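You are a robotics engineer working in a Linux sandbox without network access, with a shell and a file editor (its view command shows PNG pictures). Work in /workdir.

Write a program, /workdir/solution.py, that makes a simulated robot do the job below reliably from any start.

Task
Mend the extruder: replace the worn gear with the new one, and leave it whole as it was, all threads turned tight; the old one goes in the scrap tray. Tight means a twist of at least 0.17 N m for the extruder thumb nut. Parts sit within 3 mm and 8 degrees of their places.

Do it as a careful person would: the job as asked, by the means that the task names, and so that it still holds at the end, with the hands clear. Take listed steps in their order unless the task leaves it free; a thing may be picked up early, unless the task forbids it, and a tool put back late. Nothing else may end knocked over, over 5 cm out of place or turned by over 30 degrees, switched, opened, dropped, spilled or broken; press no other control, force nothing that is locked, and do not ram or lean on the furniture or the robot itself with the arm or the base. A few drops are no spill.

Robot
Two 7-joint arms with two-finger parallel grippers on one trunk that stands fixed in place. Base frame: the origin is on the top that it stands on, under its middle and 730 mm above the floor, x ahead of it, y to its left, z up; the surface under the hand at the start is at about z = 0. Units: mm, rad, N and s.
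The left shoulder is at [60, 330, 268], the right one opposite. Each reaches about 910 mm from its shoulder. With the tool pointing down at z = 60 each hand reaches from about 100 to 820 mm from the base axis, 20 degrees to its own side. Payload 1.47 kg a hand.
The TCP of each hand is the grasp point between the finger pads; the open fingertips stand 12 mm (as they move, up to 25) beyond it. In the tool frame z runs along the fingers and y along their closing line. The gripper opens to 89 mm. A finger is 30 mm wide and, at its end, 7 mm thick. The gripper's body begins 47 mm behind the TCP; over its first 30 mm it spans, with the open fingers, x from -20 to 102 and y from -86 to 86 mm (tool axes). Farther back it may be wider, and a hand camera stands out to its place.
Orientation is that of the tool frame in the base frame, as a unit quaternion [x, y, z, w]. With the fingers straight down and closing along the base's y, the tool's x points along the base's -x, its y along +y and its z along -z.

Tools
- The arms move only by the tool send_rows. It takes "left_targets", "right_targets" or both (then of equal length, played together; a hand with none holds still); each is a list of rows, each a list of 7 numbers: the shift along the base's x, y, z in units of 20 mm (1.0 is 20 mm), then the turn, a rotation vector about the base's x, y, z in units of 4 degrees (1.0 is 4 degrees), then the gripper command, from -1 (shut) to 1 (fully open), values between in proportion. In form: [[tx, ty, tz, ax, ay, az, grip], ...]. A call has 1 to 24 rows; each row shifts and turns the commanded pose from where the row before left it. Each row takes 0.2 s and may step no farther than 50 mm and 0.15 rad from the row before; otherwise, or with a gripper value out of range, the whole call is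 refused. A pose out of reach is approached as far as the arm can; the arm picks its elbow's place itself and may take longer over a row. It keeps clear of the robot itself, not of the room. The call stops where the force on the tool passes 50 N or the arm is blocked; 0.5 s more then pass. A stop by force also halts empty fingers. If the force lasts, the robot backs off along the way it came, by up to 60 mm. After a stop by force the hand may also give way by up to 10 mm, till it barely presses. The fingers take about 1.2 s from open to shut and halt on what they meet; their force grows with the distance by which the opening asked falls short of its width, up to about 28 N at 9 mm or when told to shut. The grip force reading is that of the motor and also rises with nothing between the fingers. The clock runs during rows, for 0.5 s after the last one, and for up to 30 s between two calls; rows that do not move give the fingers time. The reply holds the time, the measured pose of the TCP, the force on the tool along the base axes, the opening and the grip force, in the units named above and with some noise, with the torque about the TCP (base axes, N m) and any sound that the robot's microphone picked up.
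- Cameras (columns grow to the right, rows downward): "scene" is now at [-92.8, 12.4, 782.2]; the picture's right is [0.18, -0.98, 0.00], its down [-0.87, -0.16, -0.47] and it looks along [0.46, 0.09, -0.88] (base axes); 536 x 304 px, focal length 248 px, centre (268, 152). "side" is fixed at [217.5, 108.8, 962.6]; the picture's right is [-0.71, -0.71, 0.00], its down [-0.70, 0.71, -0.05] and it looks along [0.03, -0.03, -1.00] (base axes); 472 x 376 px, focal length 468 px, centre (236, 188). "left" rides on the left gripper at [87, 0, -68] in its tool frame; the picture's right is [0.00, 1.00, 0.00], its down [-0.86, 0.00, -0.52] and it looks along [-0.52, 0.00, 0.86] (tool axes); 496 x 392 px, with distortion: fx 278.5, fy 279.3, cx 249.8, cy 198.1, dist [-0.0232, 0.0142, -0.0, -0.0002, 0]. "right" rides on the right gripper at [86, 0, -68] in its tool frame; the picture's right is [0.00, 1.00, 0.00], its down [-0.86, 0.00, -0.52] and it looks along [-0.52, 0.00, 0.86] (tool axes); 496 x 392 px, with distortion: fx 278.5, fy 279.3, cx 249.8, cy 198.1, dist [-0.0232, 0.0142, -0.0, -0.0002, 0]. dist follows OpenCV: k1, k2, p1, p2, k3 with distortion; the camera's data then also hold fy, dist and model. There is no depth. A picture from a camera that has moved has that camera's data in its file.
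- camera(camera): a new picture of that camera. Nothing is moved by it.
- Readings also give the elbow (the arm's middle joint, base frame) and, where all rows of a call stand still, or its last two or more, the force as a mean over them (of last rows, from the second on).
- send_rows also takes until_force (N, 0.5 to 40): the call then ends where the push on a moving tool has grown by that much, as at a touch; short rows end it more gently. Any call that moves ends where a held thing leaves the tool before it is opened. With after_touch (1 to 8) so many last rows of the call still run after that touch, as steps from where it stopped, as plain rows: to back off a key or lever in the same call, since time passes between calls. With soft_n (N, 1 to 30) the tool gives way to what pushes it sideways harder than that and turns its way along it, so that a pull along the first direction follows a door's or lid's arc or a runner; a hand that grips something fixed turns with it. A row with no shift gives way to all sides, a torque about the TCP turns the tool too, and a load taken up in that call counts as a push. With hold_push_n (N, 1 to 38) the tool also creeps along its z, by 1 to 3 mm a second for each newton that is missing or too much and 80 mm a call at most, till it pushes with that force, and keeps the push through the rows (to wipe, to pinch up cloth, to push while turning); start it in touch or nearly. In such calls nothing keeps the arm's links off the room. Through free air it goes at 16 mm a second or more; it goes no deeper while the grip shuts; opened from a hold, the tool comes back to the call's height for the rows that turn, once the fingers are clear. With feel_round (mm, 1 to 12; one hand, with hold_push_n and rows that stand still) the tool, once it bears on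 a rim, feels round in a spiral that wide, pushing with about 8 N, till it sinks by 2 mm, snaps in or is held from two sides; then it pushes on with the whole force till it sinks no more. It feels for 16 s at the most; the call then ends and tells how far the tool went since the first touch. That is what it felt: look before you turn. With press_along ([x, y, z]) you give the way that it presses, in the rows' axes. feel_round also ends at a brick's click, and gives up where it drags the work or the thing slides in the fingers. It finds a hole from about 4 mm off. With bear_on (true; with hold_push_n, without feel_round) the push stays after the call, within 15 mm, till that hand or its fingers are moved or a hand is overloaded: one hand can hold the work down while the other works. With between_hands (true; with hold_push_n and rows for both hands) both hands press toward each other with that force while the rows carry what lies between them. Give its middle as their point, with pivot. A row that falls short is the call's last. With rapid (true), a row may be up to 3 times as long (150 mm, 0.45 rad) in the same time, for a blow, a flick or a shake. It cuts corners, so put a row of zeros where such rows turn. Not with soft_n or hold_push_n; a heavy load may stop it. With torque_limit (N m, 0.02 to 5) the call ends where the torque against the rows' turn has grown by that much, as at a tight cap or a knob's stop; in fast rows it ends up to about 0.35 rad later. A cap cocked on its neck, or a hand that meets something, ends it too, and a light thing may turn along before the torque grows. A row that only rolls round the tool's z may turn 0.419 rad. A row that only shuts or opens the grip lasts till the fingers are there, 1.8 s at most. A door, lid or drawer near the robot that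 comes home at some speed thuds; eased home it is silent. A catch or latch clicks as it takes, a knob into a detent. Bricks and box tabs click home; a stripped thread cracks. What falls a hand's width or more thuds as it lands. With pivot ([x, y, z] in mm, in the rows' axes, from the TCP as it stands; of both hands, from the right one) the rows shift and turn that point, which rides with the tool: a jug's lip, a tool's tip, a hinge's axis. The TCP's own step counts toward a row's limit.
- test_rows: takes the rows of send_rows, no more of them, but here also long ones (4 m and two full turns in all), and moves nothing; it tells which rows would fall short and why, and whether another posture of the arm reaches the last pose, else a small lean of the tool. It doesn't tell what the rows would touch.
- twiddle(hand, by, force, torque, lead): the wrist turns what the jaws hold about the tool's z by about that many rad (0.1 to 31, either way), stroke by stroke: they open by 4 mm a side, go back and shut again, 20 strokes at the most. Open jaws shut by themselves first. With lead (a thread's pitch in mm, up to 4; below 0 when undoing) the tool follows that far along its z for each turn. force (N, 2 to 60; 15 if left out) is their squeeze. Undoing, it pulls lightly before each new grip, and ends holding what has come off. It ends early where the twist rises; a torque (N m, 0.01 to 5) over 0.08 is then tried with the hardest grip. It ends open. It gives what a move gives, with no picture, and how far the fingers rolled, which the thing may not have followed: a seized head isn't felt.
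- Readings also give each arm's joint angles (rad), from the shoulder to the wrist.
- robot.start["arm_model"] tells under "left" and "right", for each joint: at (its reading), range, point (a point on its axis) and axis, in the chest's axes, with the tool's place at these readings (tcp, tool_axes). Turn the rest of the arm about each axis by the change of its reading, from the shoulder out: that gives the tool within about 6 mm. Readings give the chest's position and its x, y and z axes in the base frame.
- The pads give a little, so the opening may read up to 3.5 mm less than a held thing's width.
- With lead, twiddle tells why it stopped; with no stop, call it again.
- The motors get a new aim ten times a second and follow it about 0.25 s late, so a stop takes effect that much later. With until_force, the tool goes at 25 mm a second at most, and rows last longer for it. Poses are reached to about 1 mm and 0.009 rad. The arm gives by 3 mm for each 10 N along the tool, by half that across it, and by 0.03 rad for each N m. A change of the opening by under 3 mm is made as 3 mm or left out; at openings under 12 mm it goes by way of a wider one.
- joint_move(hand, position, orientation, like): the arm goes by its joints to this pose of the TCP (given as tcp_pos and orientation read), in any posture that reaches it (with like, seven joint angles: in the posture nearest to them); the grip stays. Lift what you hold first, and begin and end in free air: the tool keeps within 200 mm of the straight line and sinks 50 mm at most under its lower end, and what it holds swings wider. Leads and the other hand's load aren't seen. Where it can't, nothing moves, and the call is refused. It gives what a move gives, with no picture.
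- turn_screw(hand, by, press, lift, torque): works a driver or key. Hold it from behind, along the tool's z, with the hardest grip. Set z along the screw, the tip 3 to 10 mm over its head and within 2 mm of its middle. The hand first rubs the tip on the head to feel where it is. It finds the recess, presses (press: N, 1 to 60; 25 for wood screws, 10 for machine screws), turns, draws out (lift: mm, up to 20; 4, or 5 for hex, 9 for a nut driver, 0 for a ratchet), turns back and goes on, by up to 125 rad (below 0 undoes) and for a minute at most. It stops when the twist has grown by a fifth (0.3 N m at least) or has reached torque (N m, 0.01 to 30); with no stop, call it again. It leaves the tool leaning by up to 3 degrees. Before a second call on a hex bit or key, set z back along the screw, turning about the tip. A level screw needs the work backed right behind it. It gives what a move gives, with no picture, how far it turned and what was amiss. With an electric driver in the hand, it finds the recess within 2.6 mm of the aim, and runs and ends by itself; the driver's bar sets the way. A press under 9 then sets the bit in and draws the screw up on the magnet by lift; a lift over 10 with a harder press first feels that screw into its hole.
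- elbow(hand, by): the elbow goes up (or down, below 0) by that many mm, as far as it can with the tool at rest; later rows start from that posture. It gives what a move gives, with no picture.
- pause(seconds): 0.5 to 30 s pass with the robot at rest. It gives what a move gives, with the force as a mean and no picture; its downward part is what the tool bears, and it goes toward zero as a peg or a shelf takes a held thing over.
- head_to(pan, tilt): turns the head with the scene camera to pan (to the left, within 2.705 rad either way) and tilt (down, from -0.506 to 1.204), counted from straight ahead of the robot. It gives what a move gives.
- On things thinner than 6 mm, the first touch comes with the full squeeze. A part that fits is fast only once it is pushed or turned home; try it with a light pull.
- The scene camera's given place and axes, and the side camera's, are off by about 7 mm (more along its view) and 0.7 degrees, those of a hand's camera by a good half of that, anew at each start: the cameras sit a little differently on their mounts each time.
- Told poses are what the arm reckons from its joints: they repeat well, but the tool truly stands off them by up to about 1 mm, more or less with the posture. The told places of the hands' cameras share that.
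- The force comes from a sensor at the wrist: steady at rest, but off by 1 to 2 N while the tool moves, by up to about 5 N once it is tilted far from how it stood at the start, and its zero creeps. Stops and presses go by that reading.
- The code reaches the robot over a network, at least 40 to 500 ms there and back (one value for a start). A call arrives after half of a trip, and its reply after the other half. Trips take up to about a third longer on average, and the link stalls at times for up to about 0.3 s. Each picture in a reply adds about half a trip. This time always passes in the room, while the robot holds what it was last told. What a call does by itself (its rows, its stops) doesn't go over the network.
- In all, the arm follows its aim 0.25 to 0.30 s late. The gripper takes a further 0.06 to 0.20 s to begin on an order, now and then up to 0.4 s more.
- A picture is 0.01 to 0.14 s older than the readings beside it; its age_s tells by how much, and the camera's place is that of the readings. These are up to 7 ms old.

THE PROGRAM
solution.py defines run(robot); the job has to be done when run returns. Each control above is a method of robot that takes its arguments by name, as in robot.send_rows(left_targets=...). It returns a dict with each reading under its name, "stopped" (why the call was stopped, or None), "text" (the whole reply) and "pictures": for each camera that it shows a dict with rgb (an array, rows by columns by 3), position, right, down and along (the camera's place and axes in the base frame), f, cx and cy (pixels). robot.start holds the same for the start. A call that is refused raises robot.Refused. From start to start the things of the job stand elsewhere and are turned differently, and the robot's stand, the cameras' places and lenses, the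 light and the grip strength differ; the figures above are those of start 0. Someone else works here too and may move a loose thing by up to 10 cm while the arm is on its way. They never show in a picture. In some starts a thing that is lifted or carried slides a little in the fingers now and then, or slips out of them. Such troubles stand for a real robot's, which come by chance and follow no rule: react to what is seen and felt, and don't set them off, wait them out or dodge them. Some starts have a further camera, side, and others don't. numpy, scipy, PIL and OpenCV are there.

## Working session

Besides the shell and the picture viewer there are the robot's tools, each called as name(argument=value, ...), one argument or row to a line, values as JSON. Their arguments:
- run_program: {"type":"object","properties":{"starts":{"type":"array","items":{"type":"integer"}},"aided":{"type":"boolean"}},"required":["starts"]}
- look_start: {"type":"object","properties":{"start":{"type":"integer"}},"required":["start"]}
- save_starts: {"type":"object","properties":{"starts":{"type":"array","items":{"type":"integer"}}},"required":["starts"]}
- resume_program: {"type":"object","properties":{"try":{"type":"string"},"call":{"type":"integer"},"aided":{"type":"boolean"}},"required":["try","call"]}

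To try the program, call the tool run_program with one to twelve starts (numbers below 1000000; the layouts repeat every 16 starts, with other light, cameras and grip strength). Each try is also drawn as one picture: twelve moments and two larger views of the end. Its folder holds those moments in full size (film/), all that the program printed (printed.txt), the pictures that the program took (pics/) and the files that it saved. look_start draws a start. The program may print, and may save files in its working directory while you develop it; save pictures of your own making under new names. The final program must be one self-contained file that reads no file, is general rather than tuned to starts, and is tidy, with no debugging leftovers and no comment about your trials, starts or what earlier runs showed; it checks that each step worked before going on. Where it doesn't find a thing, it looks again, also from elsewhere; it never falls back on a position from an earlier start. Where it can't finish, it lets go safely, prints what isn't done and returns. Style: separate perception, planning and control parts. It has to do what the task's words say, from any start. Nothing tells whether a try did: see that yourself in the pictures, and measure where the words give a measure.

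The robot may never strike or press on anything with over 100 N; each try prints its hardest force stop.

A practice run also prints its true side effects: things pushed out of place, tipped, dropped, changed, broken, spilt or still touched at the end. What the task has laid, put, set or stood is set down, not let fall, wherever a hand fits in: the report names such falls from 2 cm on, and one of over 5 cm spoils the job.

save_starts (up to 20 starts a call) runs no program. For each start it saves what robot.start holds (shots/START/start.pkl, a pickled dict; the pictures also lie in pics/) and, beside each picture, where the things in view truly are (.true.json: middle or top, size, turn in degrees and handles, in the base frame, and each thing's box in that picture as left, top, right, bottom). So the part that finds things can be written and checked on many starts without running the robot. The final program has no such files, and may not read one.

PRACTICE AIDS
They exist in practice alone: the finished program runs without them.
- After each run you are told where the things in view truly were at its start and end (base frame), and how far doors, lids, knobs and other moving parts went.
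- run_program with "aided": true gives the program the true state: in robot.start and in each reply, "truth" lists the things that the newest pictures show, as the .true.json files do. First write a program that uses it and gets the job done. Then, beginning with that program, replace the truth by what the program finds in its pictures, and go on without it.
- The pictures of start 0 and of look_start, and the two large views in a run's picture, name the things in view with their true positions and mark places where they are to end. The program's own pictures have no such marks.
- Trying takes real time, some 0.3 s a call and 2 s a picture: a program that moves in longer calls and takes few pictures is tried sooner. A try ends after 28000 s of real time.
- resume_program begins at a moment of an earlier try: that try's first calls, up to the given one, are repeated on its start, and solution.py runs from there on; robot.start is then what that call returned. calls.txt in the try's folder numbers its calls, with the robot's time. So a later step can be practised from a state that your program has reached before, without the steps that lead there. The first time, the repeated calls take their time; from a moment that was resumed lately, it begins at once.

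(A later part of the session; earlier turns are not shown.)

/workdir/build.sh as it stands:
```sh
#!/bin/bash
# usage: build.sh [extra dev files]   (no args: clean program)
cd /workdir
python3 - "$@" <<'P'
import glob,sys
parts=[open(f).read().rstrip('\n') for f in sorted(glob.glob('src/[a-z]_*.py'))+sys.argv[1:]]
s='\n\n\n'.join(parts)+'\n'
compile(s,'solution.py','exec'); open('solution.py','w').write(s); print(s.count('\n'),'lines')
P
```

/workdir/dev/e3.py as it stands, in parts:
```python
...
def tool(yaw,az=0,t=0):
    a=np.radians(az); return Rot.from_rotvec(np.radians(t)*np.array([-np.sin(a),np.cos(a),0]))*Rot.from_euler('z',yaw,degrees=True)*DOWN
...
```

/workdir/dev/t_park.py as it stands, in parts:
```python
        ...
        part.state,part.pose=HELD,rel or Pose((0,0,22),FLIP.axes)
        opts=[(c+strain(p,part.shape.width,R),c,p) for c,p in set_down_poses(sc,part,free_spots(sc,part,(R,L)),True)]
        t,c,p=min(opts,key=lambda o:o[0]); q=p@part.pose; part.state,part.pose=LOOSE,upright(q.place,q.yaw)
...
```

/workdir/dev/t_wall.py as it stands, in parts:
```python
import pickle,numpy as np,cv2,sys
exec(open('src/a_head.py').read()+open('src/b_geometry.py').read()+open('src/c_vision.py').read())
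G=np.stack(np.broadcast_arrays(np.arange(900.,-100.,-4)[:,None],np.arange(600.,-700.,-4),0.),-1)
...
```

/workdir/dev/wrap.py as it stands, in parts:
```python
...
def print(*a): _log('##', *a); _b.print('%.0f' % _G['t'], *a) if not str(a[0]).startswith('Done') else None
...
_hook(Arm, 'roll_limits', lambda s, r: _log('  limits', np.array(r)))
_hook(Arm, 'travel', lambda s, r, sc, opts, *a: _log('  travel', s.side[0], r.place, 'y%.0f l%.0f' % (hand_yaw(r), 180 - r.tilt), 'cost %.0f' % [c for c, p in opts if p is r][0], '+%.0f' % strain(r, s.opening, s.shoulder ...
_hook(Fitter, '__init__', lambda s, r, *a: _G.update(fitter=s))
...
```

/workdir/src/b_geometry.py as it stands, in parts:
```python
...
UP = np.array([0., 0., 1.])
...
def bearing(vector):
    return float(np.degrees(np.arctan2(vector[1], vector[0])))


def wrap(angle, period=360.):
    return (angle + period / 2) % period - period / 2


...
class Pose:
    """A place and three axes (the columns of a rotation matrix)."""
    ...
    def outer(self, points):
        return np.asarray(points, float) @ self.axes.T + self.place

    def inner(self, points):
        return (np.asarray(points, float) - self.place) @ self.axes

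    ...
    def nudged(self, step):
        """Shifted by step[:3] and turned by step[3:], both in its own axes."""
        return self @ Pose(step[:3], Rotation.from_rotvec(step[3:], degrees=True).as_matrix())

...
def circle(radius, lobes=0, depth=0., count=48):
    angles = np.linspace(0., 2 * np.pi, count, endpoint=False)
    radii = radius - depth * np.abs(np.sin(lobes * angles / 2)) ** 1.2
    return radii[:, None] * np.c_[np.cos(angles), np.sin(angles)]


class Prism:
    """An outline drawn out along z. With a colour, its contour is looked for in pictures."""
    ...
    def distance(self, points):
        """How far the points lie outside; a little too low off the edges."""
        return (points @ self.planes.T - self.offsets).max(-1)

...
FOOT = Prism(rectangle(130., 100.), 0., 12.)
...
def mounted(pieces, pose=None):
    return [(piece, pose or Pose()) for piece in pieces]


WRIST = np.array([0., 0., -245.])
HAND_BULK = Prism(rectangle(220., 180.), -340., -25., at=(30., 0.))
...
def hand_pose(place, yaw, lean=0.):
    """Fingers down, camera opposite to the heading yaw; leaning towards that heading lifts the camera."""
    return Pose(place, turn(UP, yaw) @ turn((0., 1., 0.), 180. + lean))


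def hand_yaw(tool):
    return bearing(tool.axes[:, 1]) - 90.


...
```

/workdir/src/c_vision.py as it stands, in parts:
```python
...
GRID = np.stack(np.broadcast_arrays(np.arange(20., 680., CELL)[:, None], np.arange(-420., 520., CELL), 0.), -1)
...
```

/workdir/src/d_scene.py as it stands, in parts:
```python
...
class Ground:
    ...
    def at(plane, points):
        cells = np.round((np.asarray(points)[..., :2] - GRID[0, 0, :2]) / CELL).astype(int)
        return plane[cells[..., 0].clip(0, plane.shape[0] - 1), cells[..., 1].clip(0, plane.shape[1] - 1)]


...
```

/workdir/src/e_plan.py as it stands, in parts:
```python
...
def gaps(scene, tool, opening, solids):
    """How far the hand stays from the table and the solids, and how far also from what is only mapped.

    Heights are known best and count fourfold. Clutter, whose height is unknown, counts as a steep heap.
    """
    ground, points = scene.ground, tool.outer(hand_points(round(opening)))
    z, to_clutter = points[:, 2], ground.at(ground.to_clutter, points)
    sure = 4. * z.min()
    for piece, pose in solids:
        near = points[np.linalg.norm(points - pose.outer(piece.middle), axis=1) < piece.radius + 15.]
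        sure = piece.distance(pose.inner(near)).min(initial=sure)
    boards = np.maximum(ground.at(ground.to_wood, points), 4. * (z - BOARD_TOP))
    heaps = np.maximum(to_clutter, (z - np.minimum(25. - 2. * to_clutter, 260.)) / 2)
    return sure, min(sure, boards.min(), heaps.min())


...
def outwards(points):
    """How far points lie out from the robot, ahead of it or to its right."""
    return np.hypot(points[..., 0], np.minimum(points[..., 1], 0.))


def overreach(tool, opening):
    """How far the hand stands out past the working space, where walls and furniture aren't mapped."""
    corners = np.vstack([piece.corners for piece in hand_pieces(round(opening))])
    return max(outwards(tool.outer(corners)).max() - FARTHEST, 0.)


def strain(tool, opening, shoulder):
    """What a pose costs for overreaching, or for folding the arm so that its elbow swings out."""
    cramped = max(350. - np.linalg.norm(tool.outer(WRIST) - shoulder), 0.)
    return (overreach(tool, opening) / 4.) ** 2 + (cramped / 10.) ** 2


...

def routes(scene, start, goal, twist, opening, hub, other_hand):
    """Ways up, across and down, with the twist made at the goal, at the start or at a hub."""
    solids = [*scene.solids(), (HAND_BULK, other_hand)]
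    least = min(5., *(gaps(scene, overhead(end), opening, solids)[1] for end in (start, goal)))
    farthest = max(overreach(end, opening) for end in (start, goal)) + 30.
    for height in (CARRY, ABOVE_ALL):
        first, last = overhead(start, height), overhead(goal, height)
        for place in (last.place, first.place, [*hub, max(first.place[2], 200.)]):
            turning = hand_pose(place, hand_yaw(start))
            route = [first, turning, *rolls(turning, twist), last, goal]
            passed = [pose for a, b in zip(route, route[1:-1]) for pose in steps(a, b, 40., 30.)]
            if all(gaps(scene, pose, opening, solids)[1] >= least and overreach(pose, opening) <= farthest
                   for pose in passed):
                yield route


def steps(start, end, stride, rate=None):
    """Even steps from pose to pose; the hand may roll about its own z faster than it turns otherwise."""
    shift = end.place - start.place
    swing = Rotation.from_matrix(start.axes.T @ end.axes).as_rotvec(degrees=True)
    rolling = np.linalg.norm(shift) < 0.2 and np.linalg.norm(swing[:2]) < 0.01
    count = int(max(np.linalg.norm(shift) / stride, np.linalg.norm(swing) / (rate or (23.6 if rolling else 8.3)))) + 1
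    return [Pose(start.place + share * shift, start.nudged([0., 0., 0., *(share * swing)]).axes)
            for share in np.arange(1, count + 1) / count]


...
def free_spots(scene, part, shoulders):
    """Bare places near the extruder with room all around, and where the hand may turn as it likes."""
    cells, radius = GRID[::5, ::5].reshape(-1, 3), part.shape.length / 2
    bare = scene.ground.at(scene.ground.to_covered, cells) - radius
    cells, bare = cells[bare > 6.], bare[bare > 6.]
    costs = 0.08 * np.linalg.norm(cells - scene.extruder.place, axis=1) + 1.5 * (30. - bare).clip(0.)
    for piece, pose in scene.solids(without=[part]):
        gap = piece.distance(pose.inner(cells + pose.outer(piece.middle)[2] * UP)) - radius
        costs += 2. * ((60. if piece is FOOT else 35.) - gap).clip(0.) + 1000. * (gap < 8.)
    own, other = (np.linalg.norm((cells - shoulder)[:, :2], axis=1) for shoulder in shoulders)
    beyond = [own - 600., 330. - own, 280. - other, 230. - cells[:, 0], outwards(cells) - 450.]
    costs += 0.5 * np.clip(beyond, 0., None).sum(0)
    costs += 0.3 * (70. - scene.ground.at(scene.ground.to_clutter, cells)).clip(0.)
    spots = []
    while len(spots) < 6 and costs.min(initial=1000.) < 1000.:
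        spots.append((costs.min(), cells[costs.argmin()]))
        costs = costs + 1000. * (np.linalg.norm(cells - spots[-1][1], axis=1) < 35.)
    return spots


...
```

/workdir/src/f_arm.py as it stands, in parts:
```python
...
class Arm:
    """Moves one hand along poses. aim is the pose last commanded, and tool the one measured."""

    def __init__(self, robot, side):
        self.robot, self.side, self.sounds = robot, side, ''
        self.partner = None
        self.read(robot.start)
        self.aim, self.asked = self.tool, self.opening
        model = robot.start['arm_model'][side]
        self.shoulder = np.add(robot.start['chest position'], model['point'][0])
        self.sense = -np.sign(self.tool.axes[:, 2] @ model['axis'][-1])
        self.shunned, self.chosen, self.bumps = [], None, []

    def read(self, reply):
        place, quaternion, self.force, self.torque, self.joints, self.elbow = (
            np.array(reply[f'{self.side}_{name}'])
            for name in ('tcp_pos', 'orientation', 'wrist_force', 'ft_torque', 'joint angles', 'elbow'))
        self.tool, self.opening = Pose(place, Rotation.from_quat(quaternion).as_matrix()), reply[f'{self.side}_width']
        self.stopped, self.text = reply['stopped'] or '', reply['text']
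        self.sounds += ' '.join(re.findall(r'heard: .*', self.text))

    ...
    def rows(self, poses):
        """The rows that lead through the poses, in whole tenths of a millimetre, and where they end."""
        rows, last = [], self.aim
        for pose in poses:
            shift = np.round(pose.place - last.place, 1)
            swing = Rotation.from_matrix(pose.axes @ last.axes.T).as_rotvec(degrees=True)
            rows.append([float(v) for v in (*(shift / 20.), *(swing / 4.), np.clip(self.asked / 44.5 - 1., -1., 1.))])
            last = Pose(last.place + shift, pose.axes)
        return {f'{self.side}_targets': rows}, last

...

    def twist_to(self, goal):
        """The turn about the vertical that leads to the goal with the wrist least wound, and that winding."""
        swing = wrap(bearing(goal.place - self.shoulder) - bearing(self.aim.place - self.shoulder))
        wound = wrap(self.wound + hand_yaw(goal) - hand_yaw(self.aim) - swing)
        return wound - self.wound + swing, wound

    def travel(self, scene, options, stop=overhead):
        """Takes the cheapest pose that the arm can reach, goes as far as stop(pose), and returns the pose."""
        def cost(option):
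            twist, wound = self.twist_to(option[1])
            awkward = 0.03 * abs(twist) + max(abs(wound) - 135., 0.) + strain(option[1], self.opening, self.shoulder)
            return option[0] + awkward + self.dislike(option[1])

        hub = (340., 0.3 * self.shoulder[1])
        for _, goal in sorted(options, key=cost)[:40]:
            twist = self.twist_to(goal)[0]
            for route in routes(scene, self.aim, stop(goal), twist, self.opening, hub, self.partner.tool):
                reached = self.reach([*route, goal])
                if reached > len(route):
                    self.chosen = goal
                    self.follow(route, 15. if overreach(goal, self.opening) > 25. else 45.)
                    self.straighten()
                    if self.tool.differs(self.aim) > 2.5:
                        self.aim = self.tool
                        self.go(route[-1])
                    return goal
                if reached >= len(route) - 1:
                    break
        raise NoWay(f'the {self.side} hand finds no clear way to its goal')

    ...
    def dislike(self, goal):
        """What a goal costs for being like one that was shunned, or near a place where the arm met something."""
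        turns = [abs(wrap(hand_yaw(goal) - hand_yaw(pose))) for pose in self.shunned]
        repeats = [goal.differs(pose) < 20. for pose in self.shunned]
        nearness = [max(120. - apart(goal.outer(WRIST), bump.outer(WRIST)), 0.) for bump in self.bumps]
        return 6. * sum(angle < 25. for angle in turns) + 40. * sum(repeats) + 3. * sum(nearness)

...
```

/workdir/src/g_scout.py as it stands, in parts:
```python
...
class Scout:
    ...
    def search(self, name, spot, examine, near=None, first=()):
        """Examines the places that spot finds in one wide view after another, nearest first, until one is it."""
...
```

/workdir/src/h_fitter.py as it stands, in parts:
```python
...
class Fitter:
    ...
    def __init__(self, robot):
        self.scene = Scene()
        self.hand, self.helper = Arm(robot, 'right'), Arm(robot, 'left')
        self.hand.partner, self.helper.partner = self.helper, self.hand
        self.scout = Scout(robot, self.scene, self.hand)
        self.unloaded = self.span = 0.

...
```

View /workdir/m.png

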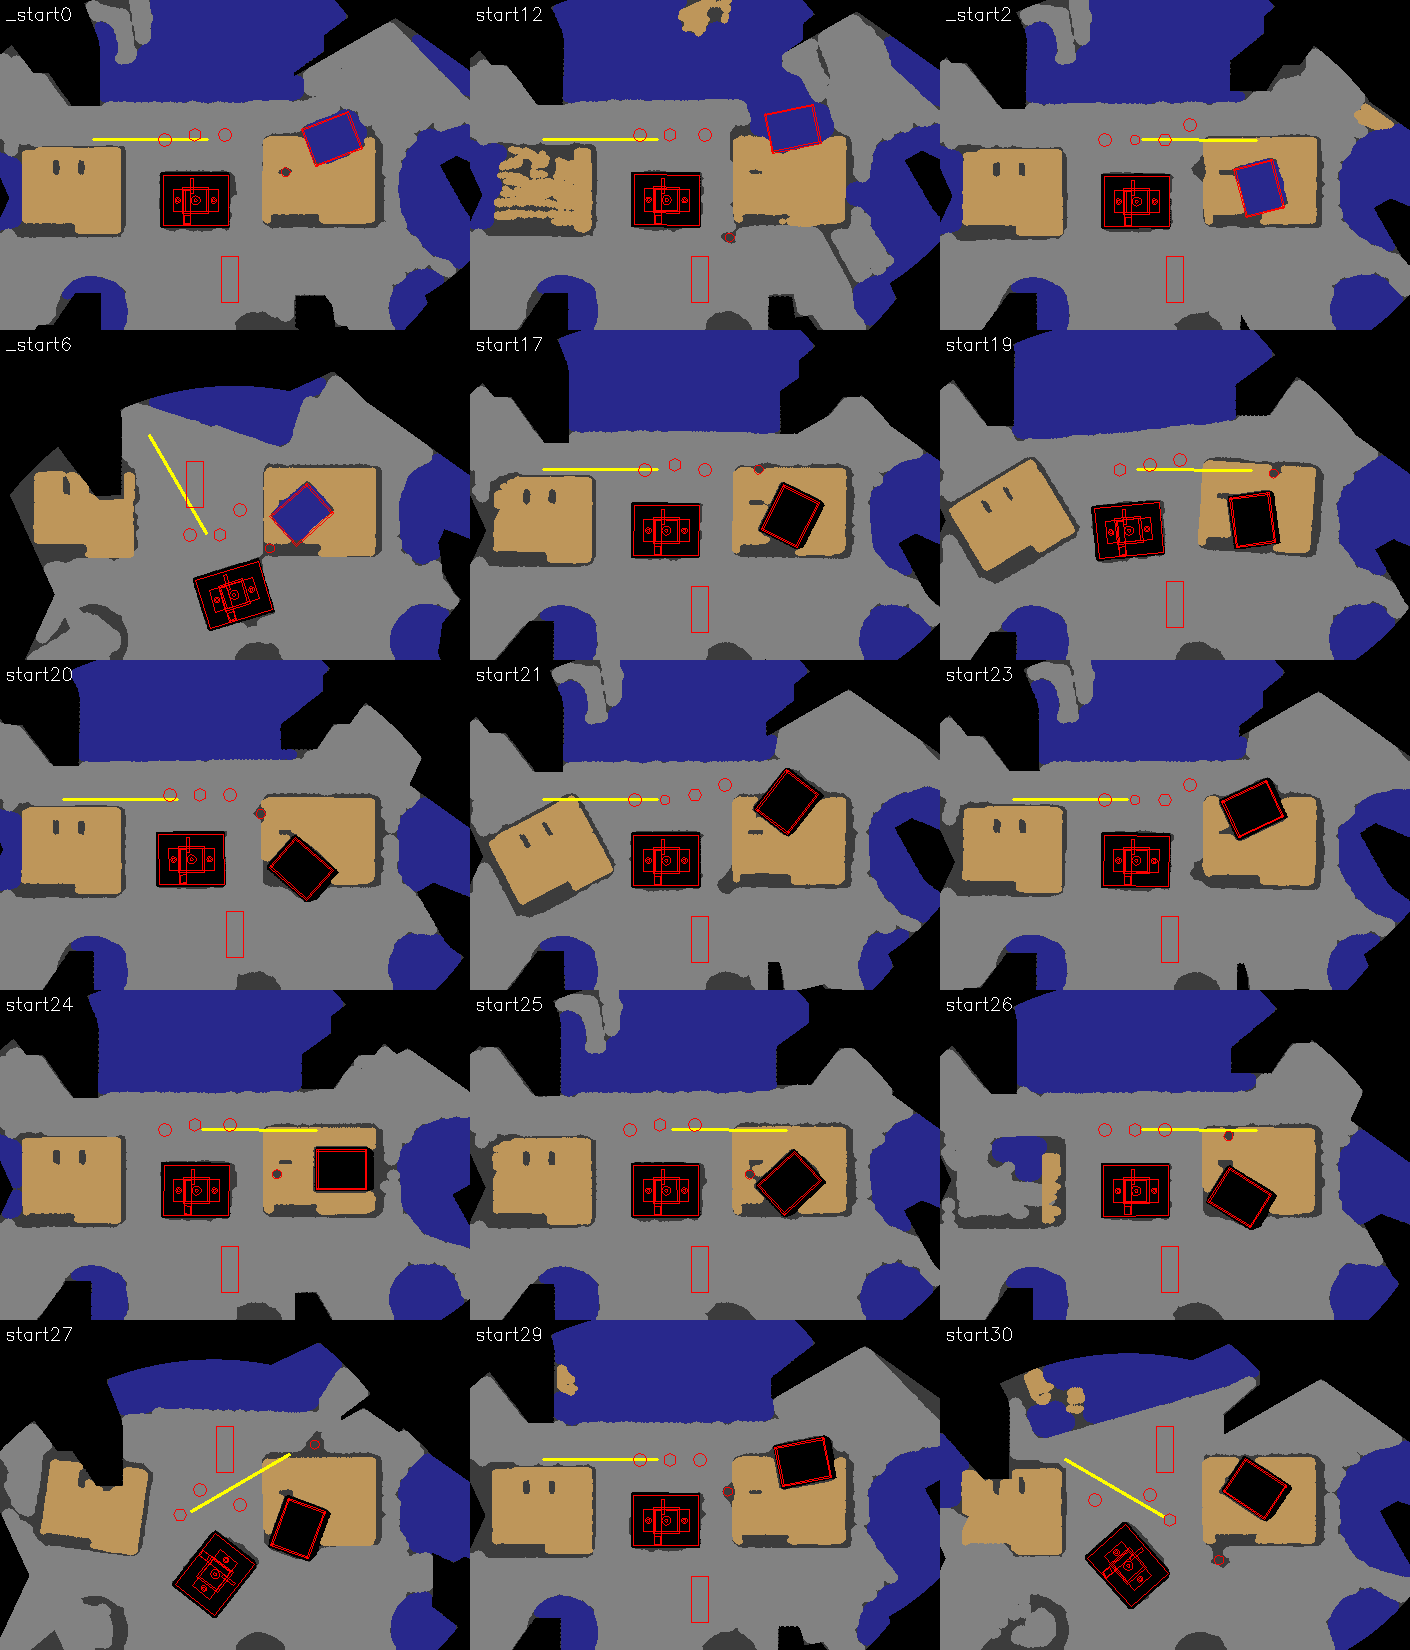

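```bash
cd /workdir; python3 - <<'P'
def sub(f, old, new):
    s = open(f).read(); assert s.count(old) == 1, (f, old, s.count(old)); open(f, 'w').write(s.replace(old, new))
f='src/e_plan.py'
sub(f, '''def strain(tool, opening, shoulder):
    """What a pose costs for overreaching, or for folding the arm so that its elbow swings out."""
    cramped = max(350. - np.linalg.norm(tool.outer(WRIST) - shoulder), 0.)
    return (overreach(tool, opening) / 4.) ** 2 + (cramped / 10.) ** 2
''', '''def strain(tool, opening, shoulder, least_span):
    """What a pose costs for overreaching, for stretching the arm, or for folding it till its elbow swings out."""
    span = np.linalg.norm(tool.outer(WRIST) - shoulder)
    return (overreach(tool, opening) / 4.) ** 2 + ((span - np.clip(span, least_span, 600.)) / 10.) ** 2
''')
sub(f, '''    beyond = [own - 600., 330. - own, 280. - other, 230. - cells[:, 0], outwards(cells) - 450.]
    costs += 0.5 * np.clip(beyond, 0., None).sum(0)
''', '''    costs += 0.5 * np.clip([own - 600., 330. - own, 280. - other], 0., None).sum(0)
    costs += np.clip([220. - np.linalg.norm(cells, axis=1), outwards(cells) - 450.], 0., None).sum(0)
''')
f='src/f_arm.py'
sub(f, '''    def __init__(self, robot, side):
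        self.robot, self.side, self.sounds = robot, side, ''
        self.partner = None
''', '''    def __init__(self, robot, side, least_span):
        self.robot, self.side, self.least_span = robot, side, least_span
        self.partner, self.sounds = None, ''
''')
sub(f, '''            awkward = 0.03 * abs(twist) + max(abs(wound) - 135., 0.) + strain(option[1], self.opening, self.shoulder)
            return option[0] + awkward + self.dislike(option[1])
''', '''            return (option[0] + 0.03 * abs(twist) + max(abs(wound) - 135., 0.) + self.dislike(option[1])
                    + strain(option[1], self.opening, self.shoulder, self.least_span))
''')
sub('src/h_fitter.py', "Arm(robot, 'right'), Arm(robot, 'left')", "Arm(robot, 'right', least_span=350.), Arm(robot, 'left', least_span=200.)")
sub('dev/wrap.py', "strain(r, s.opening, s.shoulder)", "strain(r, s.opening, s.shoulder, s.least_span)")
sub('dev/t_park.py', "part.shape.width,R)", "part.shape.width,R,350.)")
P
python3 dev/t_park.py $(ls runs | grep '^012\|^010') | cut -c1-130; ./build.sh dev/wrap.py; for o in "lying=1 pull=20" "pull=20 ext=(151,51,0) psi=-73 drop=2,6 fall=90" "pull=20 ext=(172,90,0) psi=-38" "pull=20 ext=(188,143,0) psi=-139"; do python3 dev/mock.py $o | cut -c1-110 | grep -v '^\[\|cpu'; grep 'travel l' /tmp/mock/log.txt | cut -c1-75; done
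```

```text
_start0 | (400,170) y-90 l68 13+0 | (410,130) 11+0 | (410,70) 13+0 | (400,190) 25+5 | (120,180) 78+0
start12 | (430,110) y-120 l68 19+0 | (410,120) 10+0 | (410,50) 12+0 | (410,180) 21+3 | (120,180) 78+0
_start2 | (400,130) y-90 l68 10+0 | (400,70) 11+0 | (430,20) 24+0 | (400,190) 22+5 | (120,180) 78+0
_start6 | (270,140) y-60 l68 12+0 | (270,80) 10+0 | (270,140) 12+0 | (320,40) 14+0 | (370,130) 20+0
start17 | (400,130) y-90 l68 10+0 | (410,110) 11+0 | (400,50) 13+0 | (400,170) 15+0 | (120,180) 78+0
start19 | (400,140) y-90 l68 10+0 | (400,160) 10+0 | (410,100) 11+0 | (420,40) 15+0 | (120,180) 81+0
start20 | (400,150) y-90 l68 10+0 | (410,120) 11+0 | (410,60) 12+0 | (410,180) 21+3 | (120,180) 78+0
start21 | (400,130) y-90 l68 10+0 | (410,70) 13+0 | (400,190) 25+5 | (430,10) 35+0 | (120,180) 78+0
start23 | (400,130) y-90 l68 10+0 | (400,70) 11+0 | (430,20) 23+0 | (400,190) 25+5 | (120,180) 78+0
start24 | (400,130) y-90 l68 10+0 | (410,130) 12+0 | (410,60) 13+0 | (400,190) 25+5 | (120,180) 78+0
start25 | (400,130) y-90 l68 10+0 | (410,140) 11+0 | (410,70) 12+0 | (430,10) 36+0 | (120,180) 78+0
start26 | (400,130) y-90 l68 10+0 | (400,130) 11+0 | (400,70) 12+0 | (400,190) 23+5 | (120,180) 78+0
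start27 | (290,150) y-60 l68 11+0 | (290,160) 11+0 | (310,40) 12+0 | (340,120) 14+0 | (420,70) 24+0
start29 | (400,130) y-90 l68 10+0 | (400,120) 12+0 | (400,60) 13+0 | (400,180) 19+2 | (120,180) 78+0
start30 | (320,200) y-90 l68 11+0 | (280,60) 10+0 | (320,210) 12+0 | (330,100) 12+0 | (420,70) 21+0
1881 lines
585 The extruder is mended.
   4    4.0 travel l [300.1 600. 330. ] y-90 l0 cost 0 +0 of 2 q [0. 0. 0.]
  80   72.1 travel l [279. 187.1 33.6] y-180 l50 cost -12 +0 of 30 q [0. 0.
  93   94.9 travel l [300.1 600. 330. ] y-90 l0 cost 0 +0 of 2 q [0. 0. 0.]
160 Setback: the right hand was stopped on its way (the held thing left the tool).
182 Setback: the fingers met something wider than the thumb nut 1.
193 Setback: the fingers met something wider than the thumb nut 1.
205 Setback: the fingers met something wider than the thumb nut 1.
352 Setback: the right hand was stopped on its way (the held thing left the tool).
677 The extruder is mended.
   4    4.0 travel l [300.1 600. 330. ] y-90 l0 cost 0 +0 of 2 q [0. 0. 0.]
  56   49.7 travel l [182. 124.6 33.4] y-223 l50 cost -2 +0 of 30 q [0. 0. 
  69   73.1 travel l [300.1 600. 330. ] y-90 l0 cost 0 +0 of 2 q [0. 0. 0.]
563 The extruder is mended.
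   4    4.0 travel l [300.1 600. 330. ] y-90 l0 cost 0 +0 of 2 q [0. 0. 0.]
  61   51.8 travel l [162.2 164.7 33.6] y-218 l50 cost -2 +0 of 32 q [0. 0.
  74   75.2 travel l [300.1 600. 330. ] y-90 l0 cost 0 +0 of 2 q [0. 0. 0.]
1790, in run
  File "solution.py", line 1770, in persist
  File "solution.py", line 1691, in prepare
  File "solution.py", line 1405, in survey
  File "solution.py", line 1339, in find_tray
  File "solution.py", line 1321, in search
  File "solution.py", line 1332, in spot_tray
  File "solution.py", line 1332, in <genexpr>
  File "solution.py", line 1298, in views_of
  File "solution.py", line 1840, in new
  File "solution.py", line 1227, in travel
  File "solution.py", line 1156, in follow
  File "solution.py", line 1127, in send
  File "solution.py", line 1815, in call
  File "/workdir/dev/mock.py", line 54, in send_rows
    s.q[h]+=np.radians(a[2]-wrap(bearing(t.place-sh)-bearing(old.place-sh)))*(1 if h=='left' else -1); assert 
                                                                                                              
AssertionError

   4    4.0 travel l [300.1 600. 330. ] y-90 l0 cost 0 +0 of 2 q [0. 0. 0.]
```

```bash
cd /workdir; python3 - <<'P'
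def sub(f, old, new):
    s = open(f).read(); assert s.count(old) == 1, (f, old, s.count(old)); open(f, 'w').write(s.replace(old, new))
f='src/e_plan.py'
sub(f, '''    costs += 0.5 * np.clip([own - 600., 330. - own, 280. - other], 0., None).sum(0)
    costs += np.clip([220. - np.linalg.norm(cells, axis=1), outwards(cells) - 450.], 0., None).sum(0)
''', '''    costs += 0.5 * np.clip([own - 600., 330. - own], 0., None).sum(0)
    costs += np.clip([220. - np.linalg.norm(cells, axis=1), outwards(cells) - 450., 290. - other], 0., None).sum(0)
''')
sub(f, '''def routes(scene, start, goal, twist, opening, hub, other_hand):
    """Ways up, across and down, with the twist made at the goal, at the start or at a hub."""
''', '''def swing(shoulder, start, end):
    """How far the whole arm turns about its shoulder between two places."""
    return wrap(bearing(end - shoulder) - bearing(start - shoulder))


def routes(scene, start, goal, twist, opening, shoulder, other_hand):
    """Ways up, across and down, with the wrist's twist made at the goal, at the start or at a hub."""
''')
sub(f, '''        for place in (last.place, first.place, [*hub, max(first.place[2], 200.)]):
            turning = hand_pose(place, hand_yaw(start))
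''', '''        for place in (last.place, first.place, np.array([340., 0.3 * shoulder[1], max(first.place[2], 200.)])):
            turning = hand_pose(place, hand_yaw(start) + swing(shoulder, start.place, place))
''')
sub(f, '''    swing = Rotation.from_matrix(start.axes.T @ end.axes).as_rotvec(degrees=True)
    rolling = np.linalg.norm(shift) < 0.2 and np.linalg.norm(swing[:2]) < 0.01
    count = int(max(np.linalg.norm(shift) / stride, np.linalg.norm(swing) / (rate or (23.6 if rolling else 8.3)))) + 1
    return [Pose(start.place + share * shift, start.nudged([0., 0., 0., *(share * swing)]).axes)
''', '''    spin = Rotation.from_matrix(start.axes.T @ end.axes).as_rotvec(degrees=True)
    rolling = np.linalg.norm(shift) < 0.2 and np.linalg.norm(spin[:2]) < 0.01
    count = int(max(np.linalg.norm(shift) / stride, np.linalg.norm(spin) / (rate or (23.6 if rolling else 8.3)))) + 1
    return [Pose(start.place + share * shift, start.nudged([0., 0., 0., *(share * spin)]).axes)
''')
f='src/f_arm.py'
sub(f, '''            swing = Rotation.from_matrix(pose.axes @ last.axes.T).as_rotvec(degrees=True)
            rows.append([float(v) for v in (*(shift / 20.), *(swing / 4.),''', '''            spin = Rotation.from_matrix(pose.axes @ last.axes.T).as_rotvec(degrees=True)
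            rows.append([float(v) for v in (*(shift / 20.), *(spin / 4.),''')
sub(f, '''    def twist_to(self, goal):
        """The turn about the vertical that leads to the goal with the wrist least wound, and that winding."""
        swing = wrap(bearing(goal.place - self.shoulder) - bearing(self.aim.place - self.shoulder))
        wound = wrap(self.wound + hand_yaw(goal) - hand_yaw(self.aim) - swing)
        return wound - self.wound + swing, wound
''', '''    def wound_at(self, goal):
        """How the wrist would be wound at the goal."""
        turned = hand_yaw(goal) - hand_yaw(self.aim)
        return wrap(self.wound + turned - swing(self.shoulder, self.aim.place, goal.place))
''')
sub(f, '''            twist, wound = self.twist_to(option[1])
            return (option[0] + 0.03 * abs(twist) + max(abs(wound) - 135., 0.) + self.dislike(option[1])
''', '''            wound = self.wound_at(option[1])
            return (option[0] + 0.03 * abs(wound - self.wound) + max(abs(wound) - 125., 0.) + self.dislike(option[1])
''')
sub(f, '''        hub = (340., 0.3 * self.shoulder[1])
''', '')
sub(f, '''            twist = self.twist_to(goal)[0]
            for route in routes(scene, self.aim, stop(goal), twist, self.opening, hub, self.partner.tool):
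''', '''            twist = self.wound_at(stop(goal)) - self.wound
            for route in routes(scene, self.aim, stop(goal), twist, self.opening, self.shoulder, self.partner.tool):
''')
P
python3 dev/t_park.py $(ls runs | grep '^012\|^010') | awk -F'|' '{print $1,$NF}' | tr '\n' ' '; ./build.sh dev/wrap.py; for o in "lying=1 pull=20" "pull=20 ext=(188,143,0) psi=-139"; do python3 dev/mock.py $o | cut -c1-110 | grep -v '^\[\|cpu'; grep 'travel l' /tmp/mock/log.txt | cut -c1-75; done; grep -B3 -A30 hold_down /tmp/mock/log.txt | grep '> l' | cut -c1-100
```

```text
_start0   (130,50) 111+0 start12   (130,50) 111+0 _start2   (120,50) 109+0 _start6   (380,120) 21+0 start17   (120,50) 113+0 start19   (130,50) 98+0 start20   (130,50) 106+0 start21   (130,50) 112+0 start23   (120,50) 113+0 start24   (130,50) 112+0 start25   (130,50) 111+0 start26   (120,50) 112+0 start27   (420,150) 25+0 start29   (130,50) 113+0 start30   (420,70) 21+0 1884 lines
595 The extruder is mended.
   4    4.4 travel l [300.1 600. 330. ] y-90 l0 cost 0 +0 of 2 q [0. 0. 0.]
  80   76.7 travel l [279. 187.5 33.6] y-180 l50 cost -12 +0 of 30 q [0. 0.
  93   99.3 travel l [300.1 600. 330. ] y-90 l0 cost 0 +0 of 2 q [0. 0. 0.]
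567 The extruder is mended.
   4    4.4 travel l [300.1 600. 330. ] y-90 l0 cost 0 +0 of 2 q [0. 0. 0.]
  61   51.0 travel l [233.5 182.4 33.6] y-229 l50 cost -6 +0 of 30 q [0. 0.
  74   74.2 travel l [300.1 600. 330. ] y-90 l0 cost 0 +0 of 2 q [0. 0. 0.]
  59   45.9 > l 1 [0. 0. 0.] r0  = [300.1 600. 330. ] y-90 l0.0 q26 F [0 0 0] T0.00 w0.0 
  61   51.0 > l 22 [ 39. -325.6 -236.4] r-139  = [339.1 274.4 93.6] y-229 l50.0 q-53 F [0 0 0] T0.00
  62   56.5 > l 24 [-84.4 -73.6 -41.6] r0 {'until': 8.0} = [254.7 200.8 52. ] y-229 l50.0 q-31 F [0 
  63   58.4 > l 6 [-21.2 -18.4 -10.4] r0 {'until': 8.0} = [233.5 182.4 41.6] y-229 l50.0 q-24 F [0 0
  64   60.1 > l 9 [ 0. 0. -16.] r0 {'until': 4.0} = [233.5 182.4 32.7] y-229 l50.0 q-24 F [0. 0. 6.9
  65   61.0 > l 1 [ 0. 0. -0.7] r0  = [233.5 182.4 32. ] y-229 l50.0 q-24 F [ 0. 0. 12.5] T0.00 w0.0
  66   61.9 > l 1 [ 0. 0. -0.7] r0  = [233.5 182.4 31.3] y-229 l50.0 q-24 F [ 0. 0. 18.1] T0.00 w0.0
  67   62.8 > l 1 [ 0. 0. -0.7] r0  = [233.5 182.4 30.6] y-229 l50.0 q-24 F [ 0. 0. 23.7] T0.00 w0.0
  68   63.7 > l 1 [ 0. 0. -0.7] r0  = [233.5 182.4 29.9] y-229 l50.0 q-24 F [ 0. 0. 29.3] T0.00 w0.0
  72   70.3 > l 16 [105.5 92. 60. ] r0  = [339. 274.4 89.9] y-229 l50.0 q-53 F [0 0 0] T0.00 w0.0 
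  74   74.2 > l 16 [-38.9 325.6 240.1] r135  = [300.1 600. 330. ] y-90 l0.0 q22 F [0 0 0] T0.00 w0.0
```

```bash
cd /workdir; python3 - <<'P'
def sub(f, old, new):
    s = open(f).read(); assert s.count(old) == 1, (f, old, s.count(old)); open(f, 'w').write(s.replace(old, new))
f='src/e_plan.py'
sub(f, '''    cells, radius = GRID[::5, ::5].reshape(-1, 3), part.shape.length / 2
    bare = scene.ground.at(scene.ground.to_covered, cells) - radius
    cells, bare = cells[bare > 6.], bare[bare > 6.]
''', '''    cells, radius, least = GRID[::5, ::5].reshape(-1, 3), part.shape.width / 2, part.shape.length / 2 + 10.
    cells = cells[scene.ground.at(scene.ground.to_covered, cells) > least]
    bare = scene.ground.at(scene.ground.to_covered, cells) - radius
''')
sub(f, '''        gap = piece.distance(pose.inner(cells + pose.outer(piece.middle)[2] * UP)) - radius
        costs += 2. * ((60. if piece is FOOT else 35.) - gap).clip(0.) + 1000. * (gap < 8.)
''', '''        gap = piece.distance(pose.inner(cells + pose.outer(piece.middle)[2] * UP))
        costs += 2. * ((60. if piece is FOOT else 35.) + radius - gap).clip(0.) + 1000. * (gap < least)
''')
sub(f, "    for piece, pose in solids:\n        near", "    for piece, pose in [*solids, *mounted(TRUNK)]:\n        near")
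sub('src/b_geometry.py', "WRIST = np.array", "TRUNK = [Prism(circle(45.), 0., 600.), *[Prism(circle(65.), 0., 330., at=(60., y)) for y in (330., -330.)]]\nWRIST = np.array")
P
python3 dev/t_park.py $(ls runs | grep '^012\|^010') | awk -F'|' '{print $1,$NF}' | tr '\n' ' '; ./build.sh dev/wrap.py; for o in "lying=1 pull=20" "pull=20 ext=(151,51,0) psi=-73"; do python3 dev/mock.py $o | cut -c1-110 | grep -v '^\['; grep 'travel l' /tmp/mock/log.txt | cut -c1-75; done
```

```text
_start0   (150,50) 76+0 start12   (150,50) 76+0 _start2   (150,50) 76+0 _start6   (350,110) 18+0 start17   (170,-20) 66+4 start19   (180,-20) 56+3 start20   (170,-10) 66+1 start21   (150,50) 76+0 start23   (170,-10) 73+1 start24   (150,50) 76+0 start25   (410,210) 38+19 start26   (170,-10) 74+1 start27   (390,150) 20+0 start29   (150,50) 76+0 start30   (380,150) 17+0 1885 lines
594 The extruder is mended.
cpu 16 calls 456 pics 74
   4    4.4 travel l [300.1 600. 330. ] y-90 l0 cost 0 +0 of 2 q [0. 0. 0.]
  80   76.7 travel l [279. 187.5 33.6] y-180 l50 cost -12 +0 of 24 q [0. 0.
  93   99.3 travel l [300.1 600. 330. ] y-90 l0 cost 0 +0 of 2 q [0. 0. 0.]
640 Setback: the thumb nut 2 stood too high.
765 The extruder is mended.
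cpu 16 calls 570 pics 78
   4    4.4 travel l [300.1 600. 330. ] y-90 l0 cost 0 +0 of 2 q [0. 0. 0.]
  55   48.8 travel l [177.8 120.2 36.4] y-223 l35 cost -2 +0 of 18 q [0. 0.
  68   71.6 travel l [300.1 600. 330. ] y-90 l0 cost 0 +0 of 2 q [0. 0. 0.]
```

View /workdir/m.png

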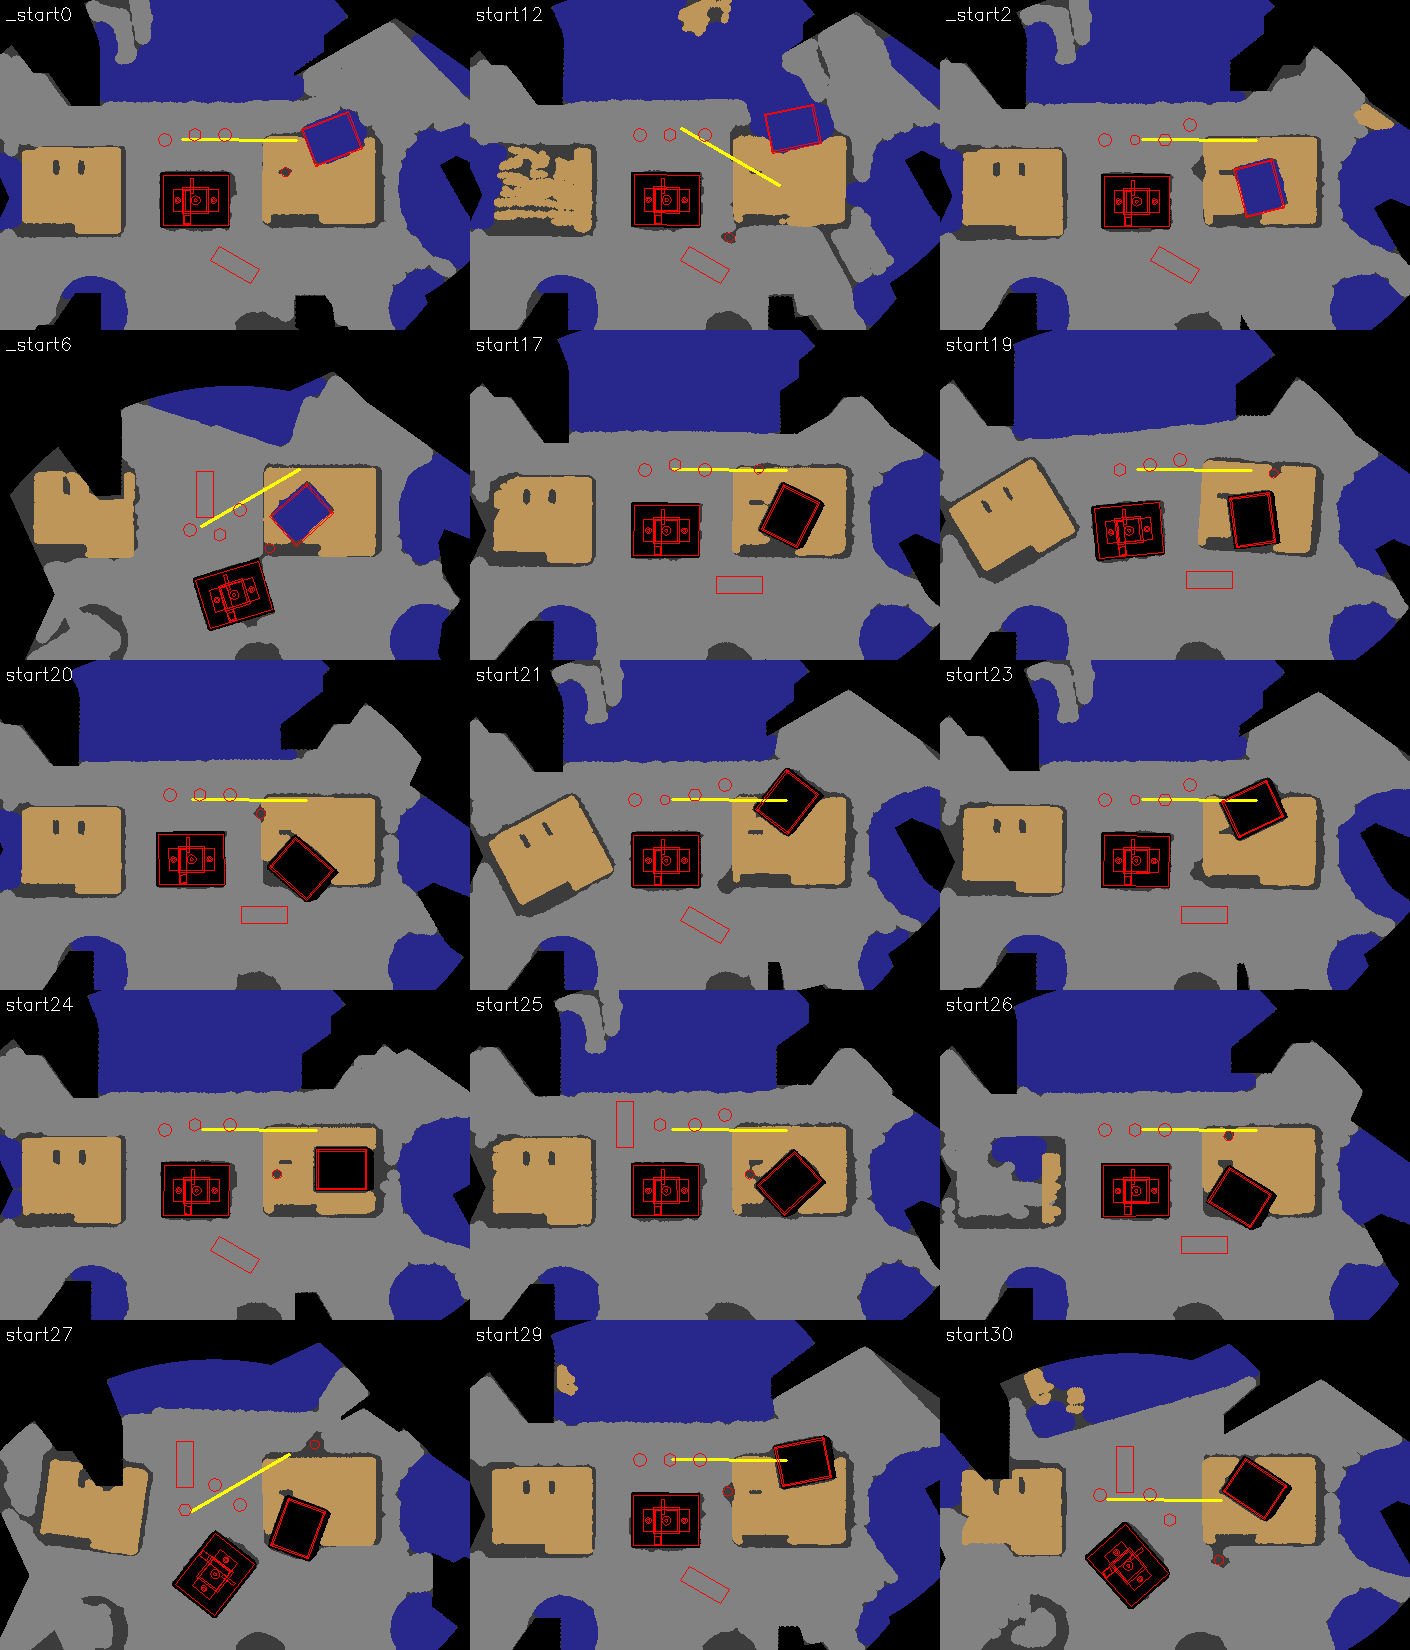

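```bash
cd /workdir; sed -i 's/\[own - 600., 330. - own\]/[own - 560., 330. - own]/' src/e_plan.py; python3 - <<'P'
import re,glob,numpy as np
for f in sorted(glob.glob('runs/012*/log.txt')):
    L=open(f).read().split('\n'); ch=[]; tq=[]; hs=[]; err=[]; prev=''; mode=None; most=0; n=0
    for i,l in enumerate(L):
        m=re.search(r'outline (.*?) \d.*change \[(.*?)\] y\S+ t(\S+)',l)
        if m and ' level ' not in L[i-1]:
            d=np.linalg.norm(np.array(m[2].split(),float))
            if d>1.0 or float(m[3])>2.5: ch.append('%s %.1f/%s'%(m[1][-5:],d,m[3]))
        if '* tighten' in l: mode='t'; most=0; n=0
        elif mode=='t':
            m=re.search(r'> r 1 \S.* r-1 .*T(\S+)',l)
            if m: most=max(most,float(m[1])); n+=1; lastT=float(m[1])
            else: tq.append('%.2f/%.2f(%d)'%(most,lastT if n else 0,n)); mode=None
        m=re.search(r'ext True \S+ \[(.*?)\].*TRUE \[(.*?)\]',l)
        if m and int(l.split()[0])>40: err.append(np.array(m[1].split(),float)[:2]-np.array(m[2].split(),float)[:2])
        if 'feel_' in l: hs.append('feel')
    err=np.array(err).reshape(-1,2)
    print(f[9:16],'T',*tq,'| slid',ch,hs,'| ext',err.mean(0).round(1) if len(err) else '',np.abs(err).max(0).round(1) if len(err) else '')
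P
```

```text
start17 T 0.27/0.27(12) 0.25/0.25(10) | slid ['b nut 1.1/0.3', 'inner 1.3/0.6', 'inner 1.3/0.6'] ['feel', 'feel'] | ext [-0.4 -0.1] [1.  0.4]
start19 T 0.29/0.29(13) 0.25/0.25(13) | slid ['inner 1.0/0.2', 'inner 1.1/0.2'] ['feel'] | ext [ 0.1 -0.4] [0.7 0.9]
start20 T 0.24/0.24(18) 0.25/0.25(13) | slid [] ['feel'] | ext [-0.   0.4] [0.6 1.1]
start21 T | slid [] [] | ext [ 0.4 -0.3] [0.6 0.7]
start23 T | slid [] ['feel'] | ext [-0.3  0.2] [0.8 1. ]
start24 T 0.26/0.26(12) 0.25/0.25(12) | slid [] ['feel', 'feel'] | ext [ 0.2 -0. ] [1.1 0.7]
start25 T 0.25/0.25(12) 0.24/0.24(11) | slid [' gear 1.3/2.3', 'inner 1.0/0.4'] ['feel', 'feel'] | ext [-0.3 -0. ] [0.9 0.7]
start26 T 0.27/0.27(8) 0.24/0.24(9) | slid [] ['feel', 'feel'] | ext [-0.9  0.2] [1.6 1. ]
start27 T 0.27/0.27(8) 0.29/0.29(12) | slid ['inner 1.1/0.3'] ['feel', 'feel'] | ext [-0.2  0.1] [0.8 0.5]
start29 T 0.24/0.24(9) 0.25/0.25(9) | slid [] ['feel', 'feel'] | ext [-0.3  0. ] [0.7 0.5]
start30 T 0.25/0.25(9) 0.25/0.25(17) | slid [' gear 1.0/1.8'] ['feel'] | ext [0.1 0. ] [1.  0.9]
start31 T | slid [] [] | ext  
```

```bash
cd /workdir; python3 - <<'P'
import re,glob,collections
H=collections.defaultdict(list)
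for f in sorted(glob.glob('runs/012*/log.txt')):
    cur=None
    for l in open(f):
        m=re.search(r'\* (\w+) (.*?) (held|loose|seated)',l)
        if m:
            cur=[] if m[1]=='offer' else None
            if cur is not None: H[m[2][:9]].append(cur)
        if cur is not None:
            m=re.search(r'height (\S+)',l)
            if m: cur.append(m[1])
            m=re.search(r'first touch: (\[.*?\])',l)
            if m: cur.append(m[1].replace(' ',''))
            if 'rise' in l and 'offer' not in l: cur=None
for k,v in H.items(): print(k,' | '.join(' '.join(x) for x in v if x))
P
grep -A8 "feel_" runs/012_start29/log.txt | cut -c1-260 | head -8
```

```text
new gear 37.8 [-0.3,-0.8,-39.7] -1.9 1.6 | -0.6 -0.0 | 37.5 [0.4,-2.3,-0.4] -1.7 1.8 | 40.9 [-0.5,-0.7,-6.4] 25.9 | -0.5 -0.9 | 37.9 [-0.5,-1.7,-40.4] -2.5 | 23.8 [-1.2,-3.3,-1.4] -3.5 | -0.4 0.0 | 38.4 [-0.3,-0.4,-39.3] -1.0 0.0 | 37.8 [0.0,-0.8,-39.3] -1.5 0.1 | 37.7 [0.4,-0.9,-39.7] -1.9 1.6 | 0.1 0.1
cover 5.6 [-3.0,-3.3,-0.3] -0.4 0.0 | -0.1 -0.1 | 0.2 -0.0 | 6.2 [-1.2,0.4,-5.9] -0.0 0.0 | -0.0 0.0 | -0.4 0.2 | 0.1 -0.0 | 5.7 [-0.6,-1.3,-6.1] -0.3 0.1 | -0.0 0.0
thumb nut -0.1 | 0.4 | -0.2 | 0.4 | 0.4 | -0.0 | -0.0 | -0.1 | -0.3 | -0.0 | 0.2 | 0.2 | 0.1 | 0.1 | -0.3 | -0.2 | 0.0 | 0.1
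spinner 0.2 | 5.2 [-0.5,-1.2,0.2] -0.3 | 1.1 | 5.6 [-0.2,-0.5,-6.0] -0.5 | -0.3 | 5.9 [-0.5,-1.1,0.3] 0.4 | 6.1 [0.5,-0.7,-6.1] -0.0 | -0.3 | 5.1 [-0.3,-0.6,-5.9] -0.5
 297  422.1 > r 3 [0. 0. 0.] r0 {'hold_': 8.0, 'feel_': 4.0} = [273.7 128.2 92.3] y-89 l0.8 q-26 F [ 0.2 -0.4 -0.2] T0.02 w16.6 the right tool went since the first touch: [0.4, -0.9, -39.7] | stopped in row 3: it sank and bears again, or is held from two sides
 298  423.0 > r 1 [ 0. 0. -1.6] r0 {'until': 4.0} = [273.8 128.3 92.3] y-89 l0.8 q-26 F [-0.1 -0.9 1.8] T0.02 w16.6 
 298  423.0 height -1.9 off [0.1 0.1]
 299  424.4 > r 4 [-0.1 -0.1 -5. ] r0 {'until': 6.0} = [273.8 128.2 92.3] y-89 l0.8 q-26 F [ 0.1 -0.2 0.1] T0.02 w16.6 stopped in row 4: touch;
 299  424.4 height 1.6 off [0.1 0. ]
 300  425.7 > r 1 [0. 0. 0.] r0  = [273.8 128.2 92.2] y-89 l0.8 q-26 F [ 0.2 0.1 -0.6] T0.02 w28.9 
 301  427.4 > r 5 [ 0. 0. 57.7] r0  = [273.8 127.6 150.5] y-89 l0.8 q-26 F [ 0.2 0.1 -0.9] T0.02 w28.9 
 302  427.4 look 43
```

```bash
cd /workdir; ./build.sh dev/wrap.py; python3 dev/mock.py lying=1 pull=20 drop=3 | cut -c1-110; rm -rf /tmp/src_016; cp -r src /tmp/src_016
```

```text
1885 lines
187 Setback: the right hand was stopped on its way (the held thing left the tool).
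611 The extruder is mended.
cpu 19 calls 483 pics 83
[('spinner', 'seated', 0), ('thumb nut 1', 'seated', np.float64(-0.01)), ('thumb nut 2', 'seated', np.float64(
```

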